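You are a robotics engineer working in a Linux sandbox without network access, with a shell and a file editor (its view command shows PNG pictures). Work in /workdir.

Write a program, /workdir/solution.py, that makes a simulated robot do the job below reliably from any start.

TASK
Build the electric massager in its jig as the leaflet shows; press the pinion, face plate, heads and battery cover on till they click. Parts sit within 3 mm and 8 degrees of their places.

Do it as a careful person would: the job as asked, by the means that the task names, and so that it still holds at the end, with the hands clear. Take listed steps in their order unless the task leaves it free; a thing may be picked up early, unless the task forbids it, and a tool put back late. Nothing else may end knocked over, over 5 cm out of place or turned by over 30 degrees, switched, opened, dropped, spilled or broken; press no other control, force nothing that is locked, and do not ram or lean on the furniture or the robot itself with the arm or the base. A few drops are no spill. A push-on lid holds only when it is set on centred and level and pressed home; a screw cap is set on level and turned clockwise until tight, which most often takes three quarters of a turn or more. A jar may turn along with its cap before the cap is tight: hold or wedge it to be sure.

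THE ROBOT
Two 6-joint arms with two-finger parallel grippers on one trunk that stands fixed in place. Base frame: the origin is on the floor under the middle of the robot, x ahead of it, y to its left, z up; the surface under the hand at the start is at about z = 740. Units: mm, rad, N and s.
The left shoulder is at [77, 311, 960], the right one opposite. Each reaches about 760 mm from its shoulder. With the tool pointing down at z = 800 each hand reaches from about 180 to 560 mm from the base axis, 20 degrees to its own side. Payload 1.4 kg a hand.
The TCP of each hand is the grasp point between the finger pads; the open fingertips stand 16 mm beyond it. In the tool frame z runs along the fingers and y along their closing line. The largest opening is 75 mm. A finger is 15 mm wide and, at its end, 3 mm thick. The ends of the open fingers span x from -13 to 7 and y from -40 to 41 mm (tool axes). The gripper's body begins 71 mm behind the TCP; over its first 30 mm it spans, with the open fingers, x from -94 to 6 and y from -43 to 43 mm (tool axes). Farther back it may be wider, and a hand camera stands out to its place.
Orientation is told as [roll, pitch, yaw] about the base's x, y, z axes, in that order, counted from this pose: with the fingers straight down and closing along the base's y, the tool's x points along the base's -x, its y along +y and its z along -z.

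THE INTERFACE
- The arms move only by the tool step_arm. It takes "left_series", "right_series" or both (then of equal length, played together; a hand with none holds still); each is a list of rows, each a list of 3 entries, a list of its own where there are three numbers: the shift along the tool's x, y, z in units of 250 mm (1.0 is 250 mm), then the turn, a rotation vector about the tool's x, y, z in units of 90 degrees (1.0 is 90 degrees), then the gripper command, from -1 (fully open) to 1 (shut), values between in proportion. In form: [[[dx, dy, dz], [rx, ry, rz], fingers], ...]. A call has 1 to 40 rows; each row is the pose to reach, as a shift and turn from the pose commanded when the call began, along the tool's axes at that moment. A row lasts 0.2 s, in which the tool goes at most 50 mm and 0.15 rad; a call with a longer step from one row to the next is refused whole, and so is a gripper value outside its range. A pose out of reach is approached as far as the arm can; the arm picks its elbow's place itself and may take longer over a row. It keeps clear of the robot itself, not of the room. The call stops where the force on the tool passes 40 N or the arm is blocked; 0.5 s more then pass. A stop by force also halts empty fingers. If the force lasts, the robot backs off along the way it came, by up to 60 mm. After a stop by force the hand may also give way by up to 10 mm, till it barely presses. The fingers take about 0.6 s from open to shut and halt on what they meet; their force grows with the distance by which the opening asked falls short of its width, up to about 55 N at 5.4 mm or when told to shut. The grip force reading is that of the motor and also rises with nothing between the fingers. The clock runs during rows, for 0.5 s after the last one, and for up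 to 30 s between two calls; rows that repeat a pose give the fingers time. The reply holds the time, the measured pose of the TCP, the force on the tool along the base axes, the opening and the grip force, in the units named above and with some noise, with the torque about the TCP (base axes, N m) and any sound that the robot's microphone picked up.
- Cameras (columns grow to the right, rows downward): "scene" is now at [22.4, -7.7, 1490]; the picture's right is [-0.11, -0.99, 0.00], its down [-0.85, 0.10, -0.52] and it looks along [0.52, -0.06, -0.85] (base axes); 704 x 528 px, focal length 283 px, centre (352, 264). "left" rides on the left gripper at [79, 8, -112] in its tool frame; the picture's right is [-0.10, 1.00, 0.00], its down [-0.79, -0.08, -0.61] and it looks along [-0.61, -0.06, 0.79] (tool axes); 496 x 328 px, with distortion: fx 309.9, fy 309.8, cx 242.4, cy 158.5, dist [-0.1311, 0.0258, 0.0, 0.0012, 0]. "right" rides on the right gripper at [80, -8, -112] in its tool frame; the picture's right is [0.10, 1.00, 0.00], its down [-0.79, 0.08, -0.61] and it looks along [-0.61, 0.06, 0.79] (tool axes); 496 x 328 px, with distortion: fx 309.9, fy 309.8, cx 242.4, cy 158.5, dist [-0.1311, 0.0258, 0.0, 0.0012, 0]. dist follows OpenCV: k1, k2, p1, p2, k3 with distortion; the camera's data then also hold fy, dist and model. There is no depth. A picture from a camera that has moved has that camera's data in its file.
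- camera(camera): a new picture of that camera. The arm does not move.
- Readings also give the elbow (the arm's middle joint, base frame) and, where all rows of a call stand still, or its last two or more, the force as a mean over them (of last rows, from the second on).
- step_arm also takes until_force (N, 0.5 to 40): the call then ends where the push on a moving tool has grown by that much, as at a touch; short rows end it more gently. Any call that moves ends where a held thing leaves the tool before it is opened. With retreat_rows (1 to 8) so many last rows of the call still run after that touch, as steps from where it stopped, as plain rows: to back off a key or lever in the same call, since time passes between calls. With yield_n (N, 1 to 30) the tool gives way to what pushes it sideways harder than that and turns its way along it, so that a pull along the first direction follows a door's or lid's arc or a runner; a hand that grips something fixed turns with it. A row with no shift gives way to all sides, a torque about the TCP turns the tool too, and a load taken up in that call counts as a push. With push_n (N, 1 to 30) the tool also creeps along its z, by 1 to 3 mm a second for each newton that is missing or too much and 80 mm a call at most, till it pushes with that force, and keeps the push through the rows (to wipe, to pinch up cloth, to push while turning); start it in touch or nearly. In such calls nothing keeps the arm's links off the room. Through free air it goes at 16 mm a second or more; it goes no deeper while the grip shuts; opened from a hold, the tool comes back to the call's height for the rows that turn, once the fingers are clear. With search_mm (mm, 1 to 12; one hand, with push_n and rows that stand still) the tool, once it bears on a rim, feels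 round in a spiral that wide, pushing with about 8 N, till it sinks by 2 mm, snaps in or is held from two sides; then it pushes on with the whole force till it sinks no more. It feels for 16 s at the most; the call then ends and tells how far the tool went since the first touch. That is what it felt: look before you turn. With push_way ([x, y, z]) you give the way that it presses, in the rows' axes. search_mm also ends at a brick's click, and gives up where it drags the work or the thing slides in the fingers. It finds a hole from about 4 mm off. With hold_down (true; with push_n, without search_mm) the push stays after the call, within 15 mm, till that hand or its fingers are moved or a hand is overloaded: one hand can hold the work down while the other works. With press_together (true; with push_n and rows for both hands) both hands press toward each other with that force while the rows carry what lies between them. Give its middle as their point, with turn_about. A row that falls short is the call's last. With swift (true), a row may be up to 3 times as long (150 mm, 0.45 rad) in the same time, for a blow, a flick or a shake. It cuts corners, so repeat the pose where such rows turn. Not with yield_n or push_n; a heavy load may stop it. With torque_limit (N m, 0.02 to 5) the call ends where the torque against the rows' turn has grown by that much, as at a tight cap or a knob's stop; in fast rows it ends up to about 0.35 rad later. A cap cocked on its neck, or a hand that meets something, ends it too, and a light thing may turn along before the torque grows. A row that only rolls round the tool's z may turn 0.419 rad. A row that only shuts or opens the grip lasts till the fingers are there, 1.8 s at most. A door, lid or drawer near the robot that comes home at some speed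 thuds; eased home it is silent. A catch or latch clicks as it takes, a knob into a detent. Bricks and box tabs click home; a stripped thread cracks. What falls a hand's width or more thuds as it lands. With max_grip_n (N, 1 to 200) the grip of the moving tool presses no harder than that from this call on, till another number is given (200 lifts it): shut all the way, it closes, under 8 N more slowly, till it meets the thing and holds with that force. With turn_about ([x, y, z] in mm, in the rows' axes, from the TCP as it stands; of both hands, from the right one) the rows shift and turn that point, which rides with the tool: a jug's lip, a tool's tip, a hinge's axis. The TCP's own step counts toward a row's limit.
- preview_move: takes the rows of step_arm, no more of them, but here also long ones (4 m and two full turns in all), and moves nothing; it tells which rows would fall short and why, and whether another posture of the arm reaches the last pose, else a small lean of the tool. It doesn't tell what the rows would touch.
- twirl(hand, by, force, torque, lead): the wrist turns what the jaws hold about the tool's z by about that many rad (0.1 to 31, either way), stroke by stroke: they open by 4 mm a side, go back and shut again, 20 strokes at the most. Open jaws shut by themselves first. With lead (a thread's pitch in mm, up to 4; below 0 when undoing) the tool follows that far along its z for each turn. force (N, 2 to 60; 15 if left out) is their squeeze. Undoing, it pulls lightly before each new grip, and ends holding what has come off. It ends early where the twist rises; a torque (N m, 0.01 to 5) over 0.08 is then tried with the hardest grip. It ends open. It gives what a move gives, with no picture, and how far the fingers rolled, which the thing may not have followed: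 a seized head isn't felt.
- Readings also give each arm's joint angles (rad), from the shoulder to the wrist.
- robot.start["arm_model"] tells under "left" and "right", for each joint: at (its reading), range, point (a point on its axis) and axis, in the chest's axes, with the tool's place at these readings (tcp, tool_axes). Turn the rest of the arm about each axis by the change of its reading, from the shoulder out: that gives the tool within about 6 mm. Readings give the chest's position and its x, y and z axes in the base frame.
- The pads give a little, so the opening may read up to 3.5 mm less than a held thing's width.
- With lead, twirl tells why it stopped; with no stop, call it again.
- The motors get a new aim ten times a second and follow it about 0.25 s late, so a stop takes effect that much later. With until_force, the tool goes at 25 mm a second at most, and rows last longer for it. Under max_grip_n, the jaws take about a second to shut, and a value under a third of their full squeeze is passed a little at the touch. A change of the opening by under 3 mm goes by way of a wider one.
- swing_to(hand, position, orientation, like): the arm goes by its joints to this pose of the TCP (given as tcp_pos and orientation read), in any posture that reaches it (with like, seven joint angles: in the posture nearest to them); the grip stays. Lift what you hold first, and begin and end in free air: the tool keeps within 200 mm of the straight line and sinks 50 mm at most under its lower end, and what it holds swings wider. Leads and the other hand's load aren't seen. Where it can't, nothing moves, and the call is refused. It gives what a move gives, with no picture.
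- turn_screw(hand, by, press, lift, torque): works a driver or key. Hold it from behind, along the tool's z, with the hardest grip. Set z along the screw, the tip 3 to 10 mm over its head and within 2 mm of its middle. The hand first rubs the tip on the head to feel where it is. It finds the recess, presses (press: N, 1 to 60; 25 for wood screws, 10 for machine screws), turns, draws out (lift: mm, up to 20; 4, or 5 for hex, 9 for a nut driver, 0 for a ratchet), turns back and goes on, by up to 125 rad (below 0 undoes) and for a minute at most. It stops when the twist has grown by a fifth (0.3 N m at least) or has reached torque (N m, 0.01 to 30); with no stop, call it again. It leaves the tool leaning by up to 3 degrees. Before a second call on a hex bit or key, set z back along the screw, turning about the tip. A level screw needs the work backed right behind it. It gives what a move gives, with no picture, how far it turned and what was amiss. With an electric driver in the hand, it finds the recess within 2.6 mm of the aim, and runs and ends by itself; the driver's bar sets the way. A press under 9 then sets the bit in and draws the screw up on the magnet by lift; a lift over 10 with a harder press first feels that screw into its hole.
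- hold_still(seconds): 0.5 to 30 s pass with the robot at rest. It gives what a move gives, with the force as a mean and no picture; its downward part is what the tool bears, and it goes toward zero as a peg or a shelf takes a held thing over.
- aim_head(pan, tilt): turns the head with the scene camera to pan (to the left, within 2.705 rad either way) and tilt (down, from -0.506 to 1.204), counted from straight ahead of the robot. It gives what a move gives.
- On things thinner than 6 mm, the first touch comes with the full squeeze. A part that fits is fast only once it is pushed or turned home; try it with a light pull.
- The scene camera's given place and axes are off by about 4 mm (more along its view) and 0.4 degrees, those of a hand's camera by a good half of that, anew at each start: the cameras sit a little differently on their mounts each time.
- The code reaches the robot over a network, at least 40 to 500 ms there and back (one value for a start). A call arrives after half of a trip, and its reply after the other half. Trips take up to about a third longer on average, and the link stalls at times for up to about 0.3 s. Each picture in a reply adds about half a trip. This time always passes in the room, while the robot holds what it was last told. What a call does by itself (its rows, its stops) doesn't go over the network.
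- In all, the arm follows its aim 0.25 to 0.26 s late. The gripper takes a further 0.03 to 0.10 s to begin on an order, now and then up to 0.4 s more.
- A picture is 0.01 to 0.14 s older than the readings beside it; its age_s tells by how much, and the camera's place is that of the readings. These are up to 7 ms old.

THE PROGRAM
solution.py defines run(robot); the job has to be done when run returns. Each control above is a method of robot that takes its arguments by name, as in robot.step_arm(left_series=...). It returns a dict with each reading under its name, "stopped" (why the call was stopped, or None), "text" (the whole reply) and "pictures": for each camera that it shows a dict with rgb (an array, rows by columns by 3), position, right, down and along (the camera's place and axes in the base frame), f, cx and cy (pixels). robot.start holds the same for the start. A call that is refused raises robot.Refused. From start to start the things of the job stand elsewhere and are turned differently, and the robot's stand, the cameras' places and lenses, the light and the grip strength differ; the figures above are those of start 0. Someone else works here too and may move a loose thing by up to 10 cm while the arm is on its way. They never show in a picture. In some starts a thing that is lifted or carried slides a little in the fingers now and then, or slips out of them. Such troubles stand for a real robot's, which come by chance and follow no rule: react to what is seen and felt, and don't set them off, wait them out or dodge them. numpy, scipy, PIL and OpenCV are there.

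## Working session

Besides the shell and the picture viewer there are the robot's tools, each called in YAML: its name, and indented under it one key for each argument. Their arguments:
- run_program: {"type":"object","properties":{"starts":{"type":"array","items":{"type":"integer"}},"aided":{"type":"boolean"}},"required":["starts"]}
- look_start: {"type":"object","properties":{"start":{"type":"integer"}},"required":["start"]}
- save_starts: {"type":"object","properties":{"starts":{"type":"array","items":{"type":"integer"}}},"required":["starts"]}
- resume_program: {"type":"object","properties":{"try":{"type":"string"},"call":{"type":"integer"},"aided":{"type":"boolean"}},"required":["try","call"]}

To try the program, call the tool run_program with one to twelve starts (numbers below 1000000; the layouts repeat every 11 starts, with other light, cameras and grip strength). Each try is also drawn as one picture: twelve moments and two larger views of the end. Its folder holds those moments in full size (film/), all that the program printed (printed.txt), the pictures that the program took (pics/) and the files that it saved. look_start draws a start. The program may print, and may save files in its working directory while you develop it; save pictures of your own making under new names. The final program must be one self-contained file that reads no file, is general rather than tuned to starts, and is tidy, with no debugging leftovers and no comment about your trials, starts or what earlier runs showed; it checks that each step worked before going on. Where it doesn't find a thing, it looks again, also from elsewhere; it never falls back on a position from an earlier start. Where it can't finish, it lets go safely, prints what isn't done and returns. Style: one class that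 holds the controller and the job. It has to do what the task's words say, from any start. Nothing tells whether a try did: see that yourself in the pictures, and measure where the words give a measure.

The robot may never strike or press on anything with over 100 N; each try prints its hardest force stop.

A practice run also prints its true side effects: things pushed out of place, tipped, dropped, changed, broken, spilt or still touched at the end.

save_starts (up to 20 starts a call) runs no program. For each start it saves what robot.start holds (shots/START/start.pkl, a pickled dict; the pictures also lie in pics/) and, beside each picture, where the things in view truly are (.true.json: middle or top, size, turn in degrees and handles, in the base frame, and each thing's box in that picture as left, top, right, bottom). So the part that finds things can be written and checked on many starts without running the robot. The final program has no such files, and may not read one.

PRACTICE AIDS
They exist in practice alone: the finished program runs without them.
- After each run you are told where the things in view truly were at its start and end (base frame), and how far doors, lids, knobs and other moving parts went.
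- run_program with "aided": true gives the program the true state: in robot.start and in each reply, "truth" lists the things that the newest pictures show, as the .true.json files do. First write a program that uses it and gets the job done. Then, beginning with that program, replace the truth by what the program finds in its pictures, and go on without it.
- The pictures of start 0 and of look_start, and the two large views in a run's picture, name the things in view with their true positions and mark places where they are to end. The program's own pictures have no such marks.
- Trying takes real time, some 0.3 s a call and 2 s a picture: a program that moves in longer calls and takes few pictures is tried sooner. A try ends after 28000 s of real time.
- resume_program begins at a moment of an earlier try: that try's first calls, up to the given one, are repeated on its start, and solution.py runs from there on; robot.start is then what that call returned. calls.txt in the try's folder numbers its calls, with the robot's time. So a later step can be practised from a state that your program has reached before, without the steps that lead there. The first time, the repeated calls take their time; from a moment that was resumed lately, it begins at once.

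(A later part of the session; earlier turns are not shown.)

```bash
cd /workdir && sed -n 480,948p src/e_job.py
```

```text
                trust, pull = trust + rates.T @ weight @ rates, pull + rates.T @ weight @ miss
            step = np.linalg.solve(trust, pull)
            left.errors, right.errors = left.errors + step[:21], right.errors + step[21:42]
            self.jig = nudged(self.jig, level @ step[42:])

    # ------------------------------------------------------------ planning

    def room(self, points, but=None, table=True):
        """How far the points are from the table and all that stands on it, up to 30 mm."""
        least = min(30.0, points[:, 2].min() - TABLE + 3) if table else 30.0
        for frame, solids in self.bodies(but, bulk=True):
            local = carry(inverse(frame), points)
            local = local[clearance(local, [bounds_of(solids)]) < least]
            if len(local):
                least = min(least, clearance(local, solids).min())
        return least

    def hand_room(self, arm, tool, gap, but):
        """The room round the hand at this frame and on its way down to it."""
        fingers, body = carry(tool, finger_points(gap)), carry(tool, body_points(arm.mount))
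        fingers = np.vstack([fingers, fingers[::3] + 8 * Z, fingers[1::3] + 25 * Z])
        return min(self.room(fingers, but), self.room(body, but) / 2)

    def planned_room(self, arm, tool, gap, but):
        key = (arm.side, gap, id(but), *tool[:3].round(2).ravel())
        if key not in self.known_room:
            self.known_room[key] = self.hand_room(arm, tool, gap, but)
        return self.known_room[key]

    def reach_ease(self, arm, tools):
        """How well the arm gets to these frames from above."""
        return np.minimum(ease_of(arm, tools), 3 * ease_of(arm, raised(tools, HOVER_HEIGHT)) + 0.5)

    def best_transfer(self, thing, source, goal, seated):
        """The best way to take a thing from one frame to another, or None."""
        part = thing.part
        grasps = [(hold, lean, ahead, grasp_frame(hold, yaw, lean, ahead)) for hold in part.grips
                  for yaw in (YAWS if hold.yaw is None else (hold.yaw, hold.yaw + np.pi))
                  for lean in LEANS for ahead in hold.ahead]
        frames = np.array([grasp[-1] for grasp in grasps])
        taste = np.array([-0.6 * abs(lean - 0.4) - 8 * max(0, lean - 0.55) ** 2 - 0.01 * abs(ahead) for _, lean, ahead, _ in grasps])
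        source = upright(source[:3, 3], yaw_of(source) if part.symmetry else 0.0)
        for tool in self.tried:
            taste -= 0.3 * (np.linalg.norm((source @ frames - tool)[:, :3] * [100, 100, 100, 0.5], axis=(1, 2)) < 40)
        goals = np.array([upright(goal[:3, 3], yaw) for yaw in (yaw_of(goal) + np.arange(0, 6.2, part.symmetry) if part.symmetry else YAWS)])
        picks = np.array([self.reach_ease(arm, source @ frames) for arm in self.arms])[:, None]
        places = np.array([self.reach_ease(arm, goals[:, None] @ frames) for arm in self.arms])
        hopes = np.where((picks > 0) & (places > 0), np.sqrt(np.abs(picks)) + (1 + seated) * np.sqrt(np.abs(places)) + taste, -9)
        best = None
        for index in np.argsort(-hopes, axis=None)[:(hopes > -9).sum()]:
            which, end, number = np.unravel_index(index, hopes.shape)
            if best and best.merit >= hopes[which, end, number] - 0.02:
                break
            arm, (hold, lean, _, grasp) = self.arms[which], grasps[number]
            at_goal = self.planned_room(arm, raised(goals[end] @ grasp, 1), hold.width + RELEASE_PLAYS[-1], thing)
            if at_goal < 0.5:
                continue
            at_source = self.planned_room(arm, source @ grasp, hold.width + PICK_PLAY, thing)
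            merit = hopes[which, end, number] - 0.3 * (max(0, 4 - at_goal) + max(0, 3 - at_source))
            if at_source > 0 and (best is None or merit > best.merit):
                best = Record(arm=arm, thing=thing, seated=seated, hold=hold, grasp=grasp, source=source, goal=goals[end], merit=merit)
                self.trace(vars(best).update(lean=lean, ease=(picks[which, 0, number], places[which, end, number]), room=(at_source, at_goal)), when=False)
        return best

    def free_spots(self, thing):
        """Places amid where things have lain, with room to set this one down, and that room."""
        outline = ConvexHull(self.on_table + [self.jig[:2, 3] + [-150, side] for side in (-150, 150)]).equations
        spots = table_grid((250, -700), (650, 700), 20.0).reshape(-1, 3)
        spots = spots[(spots[:, :2] @ outline[:, :2].T + outline[:, 2]).max(1) < 0]
        free = np.min([clearance(carry(inverse(frame), spots + 4 * Z), solids) for frame, solids in self.bodies(thing, True)], 0)
        free -= thing.part.radius
        return spots[free > 12], free[free > 12]

    def best_relay(self, thing, seat):
        """The best way to set a thing down where it can be gripped well for its seat, or None."""
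        spots, free = self.free_spots(thing)
        stretch = sum(np.abs(np.linalg.norm((spots - self.nearest_arm(frame).base)[:, :2], axis=1) - 440) for frame in (thing.frame, seat))
        cost = stretch - 4 * np.minimum(free, 70) + np.maximum(0, 200 - np.linalg.norm(spots - self.jig[:3, 3], axis=1))
        best = None
            if not np.isfinite(cost).any() or (best and (best.merit > GOOD_MERIT or tried > 3)):
                break
            spot = spots[np.argmin(cost)]
            cost[np.linalg.norm(spots - spot, axis=1) < 70] = np.inf
            for yaw in np.arange(0, np.pi, np.pi / 9) if thing.part.symmetry == np.pi else (0.0,):
                first = self.best_transfer(thing, thing.frame, upright(spot, yaw), False)
                second = first and self.best_transfer(thing, upright(spot, yaw), seat, True)
                if second:
                    first.merit = second.merit + 0.1 * (first.merit - 2)
                    best = first if not best or first.merit > best.merit else best
        return best

    def best_plan(self, part, seat):
        """How to get one of the loose parts of this kind to the seat, or nearer to it; or None."""
        self.known_room = {}
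        plans = [self.best_transfer(thing, thing.frame, seat, True) for thing in self.loose(part)]
        best = max(filter(None, plans), key=lambda plan: plan.merit, default=None)
        if best and (best.merit > GOOD_MERIT or best.thing.relays > 1):
            return best
        for thing in self.loose(part):
            relay = self.best_relay(thing, seat)
            if relay and (not best or relay.merit > best.merit + 0.35):
                return relay
        return best

    def clearing_plan(self, thing):
        """How to move the nearest neighbour of a thing that can't be gripped out of the way; or None."""
        others = [other for other in self.things if other is not thing and not other.seated]
        for other in sorted(others, key=lambda other: np.linalg.norm((other.frame - thing.frame)[:2, 3]) + 60 * other.relays)[:2]:
            plan = self.best_relay(other, self.jig @ other.part.seats[0])
            if plan:
                return plan
        return None

    def best_touch(self, thing, points):
        """An arm, and the tool's axes with which its shut fingertips get to all the points; or None."""
        options = []
        for arm in self.arms:
            heading = np.arctan2(*(points[0] - arm.base)[1::-1])
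            ways = list(itertools.product(np.radians(np.arange(-40, 41, 10)), np.radians(np.arange(20, 61, 5)), (0, -0.5, 0.5, -1, 1)))
            axes = [leaning(heading + swing, lean) @ turn(Z * roll) for swing, lean, roll in ways]
            ease = np.min([self.reach_ease(arm, np.array([touching(point, own) for own in axes])) for point in points], 0)
            options += [(np.sqrt(value) - 0.5 * lean - 0.2 * abs(roll) - 0.2 * abs(swing), arm, own)
                        for value, own, (swing, lean, roll) in zip(ease, axes, ways) if value > 0]
        for _, arm, axes in sorted(options, key=lambda option: -option[0]):
            if all(self.hand_room(arm, touching(point, axes), 0.0, thing) > 2 for point in points):
                return arm, axes
        return None

    # ------------------------------------------------------------ picking

    def grasp_at(self, plan):
        """The tool's frame for the planned grasp on the thing as it now stands."""
        yaw, frame = yaw_of(plan.source), plan.thing.frame
        if plan.hold.yaw is not None:
            yaw += wrapped(yaw_of(frame) - yaw, plan.thing.part.symmetry)
        return upright(frame[:3, 3], yaw) @ plan.grasp

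    def pick(self, plan):
        arm, hold, thing, part = plan.arm, plan.hold, plan.thing, plan.thing.part
        self.trace("PLAN", part.name, plan.seated, arm.side, hold.width, np.degrees(plan.lean), plan.ease, plan.room, plan.merit, plan.source[:2, 3], plan.goal[:2, 3])
        self.go(arm, raised(self.grasp_at(plan), max(25.0, HOVER_HEIGHT - hold.low)), hold.width + PICK_PLAY)
        view = self.look(arm)
        self.keep_in_sight(thing, view, 14)
        self.take_stock(view, thing.frame[:3, 3], 110, thing)
        if np.linalg.norm((thing.frame - plan.source)[:2, 3]) > 20 or self.hand_room(arm, self.grasp_at(plan), hold.width + PICK_PLAY, thing) < -2:
            raise Setback(f"there is no room to grip the {part.name}")
        for _ in range(5):
            self.descend(arm, self.grasp_at(plan))
            view = self.look(arm)
            self.keep_in_sight(thing, view, 5)
            miss = difference(self.grasp_at(plan), view.tool)
            across = miss[:3] @ view.tool[:3, 1]
            self.trace("grasp miss", miss)
            if abs(across) < 2.0 and abs(miss[2]) < 1.2 and np.linalg.norm(miss[:2] - across * view.tool[:2, 1]) < 1.8:
                break
        if np.linalg.norm(miss[:3]) > 6:
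            raise Setback(f"the hand doesn't get to the {part.name}")
        self.set_gap(arm, 0.0)
        self.trace("gripped", arm.gap, self.reply[arm.side + "_grasp_force"])
        misfit = abs(arm.gap + PAD_GIVE - hold.width)
        if part is COVER and 1.1 < misfit < 3 and not thing.turned:
            thing.frame, thing.turned = thing.frame @ upright(0 * Z, np.pi / 2), True
            raise Setback("the cover lies the other way round")
        if misfit > 2.5:
            raise Setback(f"the {part.name} isn't gripped well")
        thing.in_tool = thing.as_gripped = squared_up(inverse(view.tool) @ thing.frame, hold)
        thing.width, thing.taken_at = arm.gap, self.grasp_at(plan)
        arm.held = thing

    def set_down(self, arm, goal):
        """Stands the held thing on the table, with the tool about at the goal."""
        thing = arm.held
        self.travel(arm, raised(goal, HOVER_HEIGHT))
        self.descend(arm, raised(goal, TABLE + 4 - (goal @ thing.in_tool)[2, 3]))
        for _ in range(5):
            before = self.tool(arm)[2, 3]
            self.sink(arm, 5)
            if before - self.tool(arm)[2, 3] < 2 and (self.tool(arm) @ thing.in_tool)[2, 3] < TABLE + 4:
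                break
        thing.frame = self.tool(arm) @ thing.in_tool
        thing.frame = upright([*thing.frame[:2, 3], TABLE], yaw_of(thing.frame))
        thing.relays += 1
        self.trace("set down", (self.tool(arm) @ thing.in_tool)[:3, 3], self.reply[arm.side + "_contact_force"])
        self.let_go(arm, thing.width + PICK_PLAY)
        self.keep_in_sight(thing, self.look(arm), 10)

    def move_aside(self, plan):
        self.pick(plan)
        self.set_down(plan.arm, plan.goal @ plan.grasp)

    def draw_in(self, plate):
        """Draws the face plate nearer, with the shut fingertips hooked in one of its holes."""
        centre = plate.frame[:3, 3]
        inward = unit((self.nearest_arm(plate.frame).base - centre) * [1, 1, 0])
        outline = np.vstack([ring(PLATE.radius, z)[:, :3] for z in (4, 20)]) + centre
        pulls = [(length * np.cos(angle) - 10 * abs(angle), turn(Z * angle) @ inward * length)
                 for angle in np.radians(np.arange(-50, 51, 10)) for length in range(30, 101, 10)
                 if all(self.room(outline + turn(Z * angle) @ inward * way, plate) > 5 for way in range(10, length + 1, 10))]

        def hook():
            return max(carry(plate.frame, np.c_[PINS, [4] * 4]), key=lambda hole: hole @ pull) - 3 * inward

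        for _, pull in sorted(pulls, key=lambda option: -option[0])[::4]:
            touch = self.best_touch(plate, [hook() + share * pull for share in (0, 0.5, 1)])
            if touch:
                break
        else:
            raise Setback("the face plate is out of reach")
        arm, axes = touch
        self.trace("DRAG", arm.side, pull, np.degrees(np.arccos(-axes[2, 2])), ease_of(arm, touching(hook(), axes)))
        self.go(arm, raised(touching(hook(), axes), HOVER_HEIGHT), 0.0)
        self.keep_in_sight(plate, self.look(arm), 14)
        for _ in range(3):
            self.descend(arm, raised(touching(hook(), axes), 9))
            view = self.look(arm)
            self.keep_in_sight(plate, view, 5)
            self.trace("hook miss", difference(view.tool, raised(touching(hook(), axes), 9)))
            if np.linalg.norm((carry(view.tool, FINGER_APEX) - hook())[:2]) < 2.5:
                break
        path = [hook() + pull * share for share in np.r_[0, 0, 0, np.linspace(0, 1, 25)]]
        self.play(arm, angles_to_read(arm, np.array([touching(point, axes) for point in path])), force=5.0)
        self.trace("dragged", carry(self.tool(arm), FINGER_APEX) - path[-1], self.reply[arm.side + "_contact_force"])
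        self.let_go(arm, 0.0)
        self.forget(plate)
        self.last_seen = centre + pull

    # ------------------------------------------------------------ placing

    def measure_held(self, arm):
        """Where the held thing is against the housing, and the direction in which the camera sees it."""
        thing, view = arm.held, self.look_at_housing(arm)
        part, seen = thing.part, self.with_things(view, thing)
        prior = view.tool @ thing.as_gripped
        first = locate(part.shape, seen, view.tool @ thing.in_tool, 10, held_trust(view.tool, part, 3.0), tooth_turns(part.shape))
        prior = prior @ upright(0 * Z, 0 if part.symmetry == np.pi else yaw_of(inverse(prior) @ first.frame))
        found = fit(part.shape, [seen], first.frame, prior, held_trust(view.tool, part, 1.0), FINE)
        self.trace("held", first.match, found.match, difference(first.frame, found.frame), difference(found.frame, prior), views=[seen], found=found, form=part.shape)
        if first.match > 1.15 * found.match:
            found = first
            thing.as_gripped = inverse(view.tool) @ found.frame
        if found.match < 0.3:
            raise Setback(f"the {part.name} isn't seen in the fingers")
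        thing.in_tool = inverse(view.tool) @ found.frame
        return found.frame, unit(carry(found.frame, Z * part.height / 2) - view.frame[:3, 3])

    def insert(self, plan, seat):
        """Brings the held part to its seat. It is lowered again and again, each time by what the
        last landing has taught, till it goes in."""
        arm, thing, part = plan.arm, plan.thing, plan.thing.part
        seat = turned_like(seat, plan.goal @ plan.grasp @ thing.in_tool, part.symmetry)
        above = part.clear + 3
        self.travel(arm, raised(seat, above + 10) @ inverse(thing.in_tool))
        outward = unit((seat[:3, 3] - arm.base) * [1, 1, 0])
        bias, probe, height_errors, swept = -0.7 * outward, np.zeros(3), [], None
        probes, hovers = iter(PROBES), 0
        while True:
            frame, sight_line = self.measure_held(arm)
            if swept is not None and abs(frame[2, 3] - seat[2, 3] - part.entry) < 3.5:
                height_errors.append(seat[2, 3] + part.entry - frame[2, 3])
            frame = pose(depth_correction(height_errors, sight_line)) @ frame
            seat = turned_like(seat, frame, part.symmetry)
            offset = frame @ inverse(self.tool(arm) @ thing.in_tool)
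            miss = (frame[:3, 3] - seat[:3, 3]) * [1, 1, 0]
            self.trace("align", difference(frame, seat), depth_correction(height_errors, sight_line))
            if swept is not None:
                bias = np.clip(bias - 0.6 * (miss - 1.25 * swept - probe), -4, 4)
                self.relax(arm)
            elif hovers == 0 or (hovers < 4 and np.linalg.norm(miss) > 2):
                hovers += 1
                self.descend(arm, inverse(offset) @ raised(seat, above) @ inverse(thing.in_tool))
                continue
            along, across = next(probes, (None, None))
            if along is None:
                raise Setback(f"the {part.name} won't go in")
            ahead = unit(sight_line * [1, 1, 0])
            probe = along * ahead + across * np.cross(Z, ahead)
            goal = inverse(offset) @ pose(bias + probe) @ raised(seat, above) @ inverse(thing.in_tool)
            self.trace("try", bias, probe)
            swept = self.lower(arm, goal, lambda: (offset @ self.tool(arm) @ thing.in_tool - seat)[:3, 3])
            if swept is None:
                thing.frame, thing.seated = seat, True
                return

    def lower(self, arm, goal, off_seat):
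        """Lowers the held part from the goal on to its seat and presses it home. Gives None if it
        has gone in, else how far it slid sideways on what it met."""
        part, latched = arm.held.part, self.latched
        self.play(arm, self.descent(arm, goal, part.clear + 3 - max(part.entry - 7, -1)))
        landed = off_seat()
        self.trace("lowered", landed, self.reply[arm.side + "_contact_force"])
        if part.inside < landed[2] < part.entry + 3.5:
            self.sink(arm, 4)
            self.trace("urged", off_seat(), self.reply[arm.side + "_contact_force"])
        swept = (off_seat() - landed) * [1, 1, 0]
        if 1 < off_seat()[2] < part.inside + 0.5 and self.latched == latched:
            self.sink(arm, off_seat()[2] + 2)
            self.trace("home", off_seat(), self.reply[arm.side + "_contact_force"])
        for force in (6, 10, 14, 18, 22, 26) if part.press_at else (4,):
            clicked = self.latched > latched
            if off_seat()[2] > part.entry + (1.5 if force < 12 else -1.5):
                break
            self.press(arm, force)
            self.trace("pressed", off_seat(), self.reply[arm.side + "_contact_force"], force)
            if clicked:
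                break
        if part.press_at:
            return None if self.latched > latched or off_seat()[2] < 0.5 else swept
        return None if off_seat()[2] < 2.0 and np.linalg.norm(off_seat()[:2]) < 4 else swept

    def release(self, arm):
        """Lets go of a seated part, opening as wide as its neighbours allow."""
        thing = arm.held
        tool, width = thing.frame @ inverse(thing.in_tool), thing.width + PAD_GIVE
        play = next((play for play in RELEASE_PLAYS if self.hand_room(arm, tool, round(width + play, 1), thing) > 2), RELEASE_PLAYS[-1])
        self.trace("release", play)
        self.let_go(arm, width + play)

    def inspect(self, arm, thing):
        """Checks that a part that has no click to show for it rests on its seat."""
        with contextlib.suppress(Setback):
            seen, form = self.with_things(self.look_at_housing(arm), thing), thing.part.shape
            found = locate(form, seen, thing.frame, 14, trust_of(2, 2, 3, 2, 2, 5), tooth_turns(form))
            self.trace("rests at", difference(found.frame, thing.frame), found.match, views=[seen], found=found, form=form)
            if found.match < 0.25 and shown_share(seen, form, thing.frame) > 0.3:
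                thing.seated = False
                self.forget(thing)
            elif found.match > 0.4 and found.frame[2, 3] > thing.frame[2, 3] + 3:
                thing.frame, thing.seated = found.frame, False

    def press_again(self, thing):
        """Presses a seated part with the shut fingertips till it clicks."""
        spots = [carry(thing.frame, np.array(thing.part.press_at) * [1, side, 1]) for side in (1, -1)]
        spot = min(spots, key=lambda spot: spot[0])
        touch = self.best_touch(thing, [spot])
        if touch is None:
            return
        arm, axes = touch
        goal, latched = touching(spot, axes), self.latched
        self.go(arm, raised(goal, 30), 0.0)
        for height in (8, 2):
            offset = self.look_at_housing(arm).tool @ inverse(self.tool(arm))
            self.descend(arm, inverse(offset) @ raised(goal, height))
        self.sink(arm, 5)
        for force in (3, 6, 9, 12, 15):
            clicked = self.latched > latched
            self.press(arm, force)
            self.trace("tapped", thing.part.name, difference(offset @ self.tool(arm), goal)[:3], self.reply[arm.side + "_contact_force"], force)
            if clicked or np.linalg.norm((offset @ self.tool(arm) - goal)[:3, 3]) > 7:
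                break
        self.let_go(arm, 0.0)

    def secure(self, last):
        """Presses the snap-fitted parts again, the likeliest first, while one isn't known to hold."""
        fitted = self.seated(PINION, PLATE, HEAD, COVER)
        suspects = [thing for thing in fitted if thing.part is not PINION or not self.seated(PLATE)]
        suspects.sort(key=lambda thing: (thing is not last, thing.part is not PLATE))
        for thing in suspects + suspects[:2]:
            if self.latched >= len(fitted):
                break
            try:
                self.press_again(thing)
            except Setback as setback:
                self.trace("SETBACK", setback)
                self.recover()
        holds = self.latched >= len(fitted)
        self.latched = len(fitted)
        return holds

    # ------------------------------------------------------------ the steps

    def recover(self):
        """Gets both hands empty and clear after a setback."""
        for arm in self.arms:
            self.trace("RECOVER", arm, when=arm.held is not None)
            for _ in range(2):
                if arm.held and not arm.held.seated and arm.gap > arm.held.width - 5:
                    with contextlib.suppress(Setback):
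                        self.relax(arm)
                        self.set_down(arm, arm.held.taken_at)
            if arm.held and not arm.held.seated:
                arm.held.frame = self.tool(arm) @ arm.held.in_tool
                self.forget(arm.held)
            arm.held = None
            if not arm.parked:
                with contextlib.suppress(Setback):
                    self.let_go(arm, min(FULL_GAP, arm.gap + 6) if arm.asked_gap == 0 else arm.asked_gap)

    def lay_out(self):
        """Moves parts that the finished head would put out of reach."""
        for thing in [thing for part in (HEAD, SWITCH, BATTERY, COVER) for thing in self.loose(part)]:
            real, spot = self.things, [*(self.jig[:2, 3] - [130, 0]), TABLE + 100]
            self.things = real + [Record(part=HEAD, frame=self.jig @ seat, seated=True) for seat in HEAD.seats]
            self.known_room = {}
            shut_in = np.linalg.norm((thing.frame - self.jig)[:2, 3]) < 200 and not any(
                self.best_transfer(thing, thing.frame, upright(spot, yaw), False) for yaw in (0, 0.8, 1.6, 2.4))
            self.things, self.known_room = real, {}
            plan = shut_in and self.best_relay(thing, self.jig @ thing.part.seats[0])
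            self.trace("lay out", thing.part.name, bool(plan), when=shut_in)
            if plan:
                try:
                    self.move_aside(plan)
                except Setback as setback:
                    self.trace("SETBACK", setback)
                    self.recover()

    def install(self, part, seat):
        """Gets a part of this kind on to the seat, with another grasp after each setback. Gives the part, or None."""
        self.tried = []
        for _ in range(10):
            try:
                if not self.search(lambda: self.loose(part), self.last_seen, 90):
                    return None
                plan = self.best_plan(part, seat)
                if plan:
                    self.tried.append(plan.source @ plan.grasp)
                if plan and plan.seated:
                    self.pick(plan)
                    self.insert(plan, seat)
                    self.release(plan.arm)
                    if not part.press_at:
                        self.inspect(plan.arm, plan.thing)
                elif plan:
                    self.move_aside(plan)
                else:
                    self.make_way(self.loose(part)[0])
            except Setback as setback:
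                self.trace("SETBACK", setback)
                self.recover()
            for thing in self.seated(part):
                if np.linalg.norm((thing.frame - seat)[:3, 3]) < 1:
                    return thing
        return None

    def make_way(self, thing):
        """Tries to make a thing that can't be gripped easier to get at."""
        if thing.part is PLATE and np.linalg.norm((thing.frame[:3, 3] - self.nearest_arm(thing.frame).base)[:2]) > 600:
            return self.draw_in(thing)
        plan = self.clearing_plan(thing)
        return self.move_aside(plan) if plan else self.forget(thing)

    def prepare(self):
        """Finds the jig, learns the arms' errors and finds the parts. Tells whether the work can begin."""
        for arm in self.arms:
            with contextlib.suppress(Setback):
                self.park(arm)
        if not self.find_jig() or not all(self.calibrate(arm) for arm in self.arms):
            return False
        self.search(lambda: all(len(self.loose(part)) == len(part.seats) for part in LEAFLET_ORDER), self.jig[:3, 3], 400)
        self.trace("found", len(self.things), len(self.leaflet))
        self.lay_out()
        return True

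    def build(self):
        steps = [(part, seat) for part in LEAFLET_ORDER for seat in part.seats]
        if not self.prepare():
            print("The jig can't be seen well enough.")
        else:
            while steps:
                thing = self.install(steps[0][0], self.jig @ steps[0][1])
                if thing is None:
                    break
                if not self.secure(thing):
                    print(f"A click is missing after the {thing.part.name}, although all was pressed again.")
                steps.pop(0)
        for arm in self.arms:
            with contextlib.suppress(Setback):
                self.park(arm)
        print("Not fitted: " + ", ".join(part.name for part, _ in steps) + "." if steps else "The massager is built.")
```

```bash
cd /workdir && cat devwrap.py tplan.py dv.py ev.py; cat t2.py | head -60
```

```text
import re,core,pickle,time,os,traceback,sys
from core import *
import truth as T
KIND={'nylon gear':GEAR,'switch module':SWITCH,'battery pack':BATTERY,'small motor':MOTOR,'brass pinion':PINION,'massage head':HEAD,'battery cover':COVER,'face plate':PLATE}
class Recorder:
    def __init__(s,robot):
        s.robot=robot;s.start=robot.start;s.Refused=robot.Refused;s.f=open('rec.pkl','wb');s.n=0;pickle.dump(('start',{},robot.start),s.f)
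    def __getattr__(s,name):
        def call(**kw):
            r=getattr(s.robot,name)(**kw);s.n+=1;s.last=r;pickle.dump((name,kw,r),s.f);s.f.flush();return r
        return call
def records(folder):
    with open(folder+'/rec.pkl','rb') as f:
        while True:
            try: yield pickle.load(f)
            except EOFError: return
class Done(Exception): pass
class Replay:
    def __init__(s,folder):
        s.it=records(folder);s.start=next(s.it)[2];s.n=0;s.Refused=RuntimeError
    def __getattr__(s,name):
        def call(**kw):
            try: n,k,r=next(s.it)
            except StopIteration: raise Done('end of record')
            s.n+=1
            if n!=name or k.get('camera')!=kw.get('camera'): raise Done(f'diverged at {s.n}: {name} vs {n}')
            return r
        return call
def fmt(w):
    if isinstance(w,np.ndarray) and w.shape==(6,): w=np.r_[w[:3],np.degrees(w[3:])]
    if isinstance(w,(np.ndarray,list,tuple)): return '['+' '.join(fmt(x) for x in (w.tolist() if isinstance(w,np.ndarray) else w))+']'
    if isinstance(w,(float,np.floating)): return f'{w:.2f}' if abs(w)<1 else f'{w:.1f}'
    return str(w)
def overlay(view,items,scale=3,size=420,pad=25):
    im=cv2.resize(view.rgb.astype(np.uint8)[...,::-1],None,fx=scale,fy=scale,interpolation=cv2.INTER_CUBIC);allp=[]
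    for form,frame in items:
        e,seen=visible_edges(view,form,frame)
        allp.append(project(view,carry(frame,e[:,:3])));e=e[seen]
        if not len(e): continue
        px,al,ac=edges_in_picture(view,e,frame)
        off,w=nearest_edges(edge_profiles(view,px,al,ac,e[:,9],3),1.0)
        for p,o,ww in zip(px,off,w):
            col=(0,255,0) if abs(o)<0.6 and ww>0.3 else (0,0,255) if ww>0.3 else (255,128,0)
            cv2.circle(im,tuple(np.round(((p+.5)*scale-.5)*16).astype(int)),14,col,-1,cv2.LINE_AA,4)
    if pad is not None:
        p=allp[0];a=np.maximum((p.min(0)-pad)*scale,0).astype(int);b=np.maximum((p.max(0)+pad)*scale,a+9).astype(int)
        if a[0]<im.shape[1]-5 and a[1]<im.shape[0]-5: im=im[a[1]:b[1],a[0]:b[0]]
    if view.rgb.shape[0]==328: im=im[::-1,::-1]
    k=size/max(im.shape[:2]);return cv2.resize(im,None,fx=k,fy=k,interpolation=cv2.INTER_AREA if k<1 else cv2.INTER_CUBIC)
class Dev(MassagerBuilder):
    out='.'
    def trace(s,*words,text=False,views=None,found=None,form=None,when=True):
        if not when: return
        if words[0]=='RECOVER':
            a=words[1];words=('RECOVER',a.held.part.name,a.gap,a.held.width,s.tool(a)[:3,3])
        extra=''
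        if text: extra=' | '+' / '.join(l for l in s.reply['text'].split('\n') if not re.match(r'(left|right)_[a-z_ ]+:|time_s|chest|head pan|(left|right) joints allow',l))
        with open(s.out+'/trace.txt','a') as f: print(f"{s.robot.n:3d} t{s.reply['time_s']:.0f}",*map(fmt,words),extra,file=f)
        if views:
            os.makedirs(s.out+'/ov',exist_ok=True)
            for k,v in enumerate(views): cv2.imwrite(f'{s.out}/ov/{s.robot.n:03d}_{k}.jpg',overlay(v,[(form,found.frame)]+([(JIG,s.jig)] if form is not JIG else [])))
def go(robot,cls=Dev):
    t0=time.time();c0=time.process_time();r=Recorder(robot)
    try: cls(r).build()
    except Exception: print(traceback.format_exc()[-900:])
    print('calls',r.n,'real %.0f cpu %.0f'%(time.time()-t0,time.process_time()-c0))
from devwrap import *
LF=pickle.load(open('v/leaflets.pkl','rb'))
def setup(s):
    b=MassagerBuilder(Record(start=pickle.load(open(f'shots/{s}/start.pkl','rb'))))
    b.jig=pose([T.JIG[s][0],T.JIG[s][1]+28,740]);b.leaflet=LF[[k for k in LF if k%11==s][0]]
    b.things=[Record(part=KIND[t['name']],frame=upright([*t['centre'][:2],740],np.radians(t['yaw'])),seated=False,relays=0) for t in T.things(s) if t['name'] in KIND]
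    b.on_table=[b.jig[:2,3]]+[t.frame[:2,3] for t in b.things]
    return b
def desc(p):
    if p is None: return 'NONE'
    g=p.goal@p.grasp
    return f"{p.thing.part.name[-5:]}{'' if p.seated else '>'+str(p.goal[:2,3].astype(int))} {p.arm.side[0]} w{p.hold.width} L{np.degrees(p.lean):.0f} y{np.degrees(np.arctan2(-g[0,1],g[1,1])):.0f} r{p.room[0]:.0f}/{p.room[1]:.0f} m{p.merit:.1f}"
if __name__=='__main__':
  for s in map(int,sys.argv[1:]):
    b=setup(s);t0=time.time();out=[]
    def sd(p): out.append(desc(p));p.thing.frame=p.goal;p.thing.relays+=1
    b.move_aside=sd;b.lay_out();out.append('|')
    for part in LEAFLET_ORDER:
        for seat in part.seats:
            for k in range(3):
                if not b.loose(part): break
                p=b.best_plan(part,b.jig@seat)
                if not p: out.append(part.name+' NONE');t=b.loose(part)[0];t.frame=b.jig@seat;t.seated=True;break
                if p.seated: out.append(desc(p));p.thing.frame=b.jig@seat;p.thing.seated=True;break
                sd(p)
    print('==',s,'; '.join(out),round(time.time()-t0,1))
from devwrap import *
def load(s):
    out=[]
    for d in pickle.load(open(f'/workdir/v/views_{s}.pkl','rb')):
        v=Record(**d);v.start=s;v.raw=v.rgb;v.frame=v.tool@v.mount;out.append(v)
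    return out
def ready(v):
    w=Record(**vars(v));w.rgb=v.raw.astype(np.float32);w.smooth=cv2.GaussianBlur(w.rgb,(0,0),0.7)
    w.blockers=[(v.tool,hand_solids(v.gap),1.2),(v.other[0],hand_solids(v.other[1]),2.5)];return w
def sheet(ims,cols,path='/workdir/v/m.png'):
    h=max(i.shape[0] for i in ims);w=max(i.shape[1] for i in ims);rows=-(-len(ims)//cols);o=np.zeros((rows*h,cols*w,3),np.uint8)
    for k,i in enumerate(ims): o[k//cols*h:k//cols*h+i.shape[0],k%cols*w:k%cols*w+i.shape[1]]=i
    cv2.imwrite(path,o)
"""events of runs: python3 ev.py 'runs/017_*' [pattern]"""
import sys,glob,re
pat=sys.argv[2] if len(sys.argv)>2 else r'SETBACK|INCOMPLETE|pop|RECOVER|DRAG|tapped|lay out|False (left|right)'
for d in sorted(glob.glob(sys.argv[1]),key=lambda d:int(d.split('start')[-1])):
    L=open(d+'/trace.txt').read().split('\n')
    print('==',d,'swing',sum('SWINGING' in l for l in L),'tries',sum(' try ' in l for l in L),'misses',sum('grasp miss' in l for l in L))
    for l in L:
        if re.search(pat,l): print('  ',l[:190])
from dv import *
S=pickle.load(open('v/scenes.pkl','rb'));ims=[];out={}
for s,p,t in S:
    v=make_view(p);t0=time.time();J=jig_in_scene(v);t1=time.time();L=leaflet_in_scene(v,J);out[s]=L
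    tr=T.JIG[s%11];print(s,J[:2,3]-[tr[0],tr[1]+28],np.degrees(yaw_of(J)).round(1),round(t1-t0,1),round(time.time()-t1,1),[(carry(f,[0,so[0].span[:,1].mean(),0])[:2]-J[:2,3],np.degrees(yaw_of(f)).round(0),np.ptp(so[0].span[:,1]).round()) for f,so in L])
    im=np.ascontiguousarray(p['rgb'][...,::-1])
    for f,so in L:
        c=np.array(list(itertools.product(*so[0].span.T)));px=project(v,carry(f,c)).astype(int)
        for i in range(8):
            for k in(1,2,4):
                if not i&k: cv2.line(im,tuple(px[i]),tuple(px[i|k]),(0,0,255))
    ims.append(im[50:330,140:540])
sheet(ims,4);pickle.dump(out,open('v/leaflets.pkl','wb'))
```

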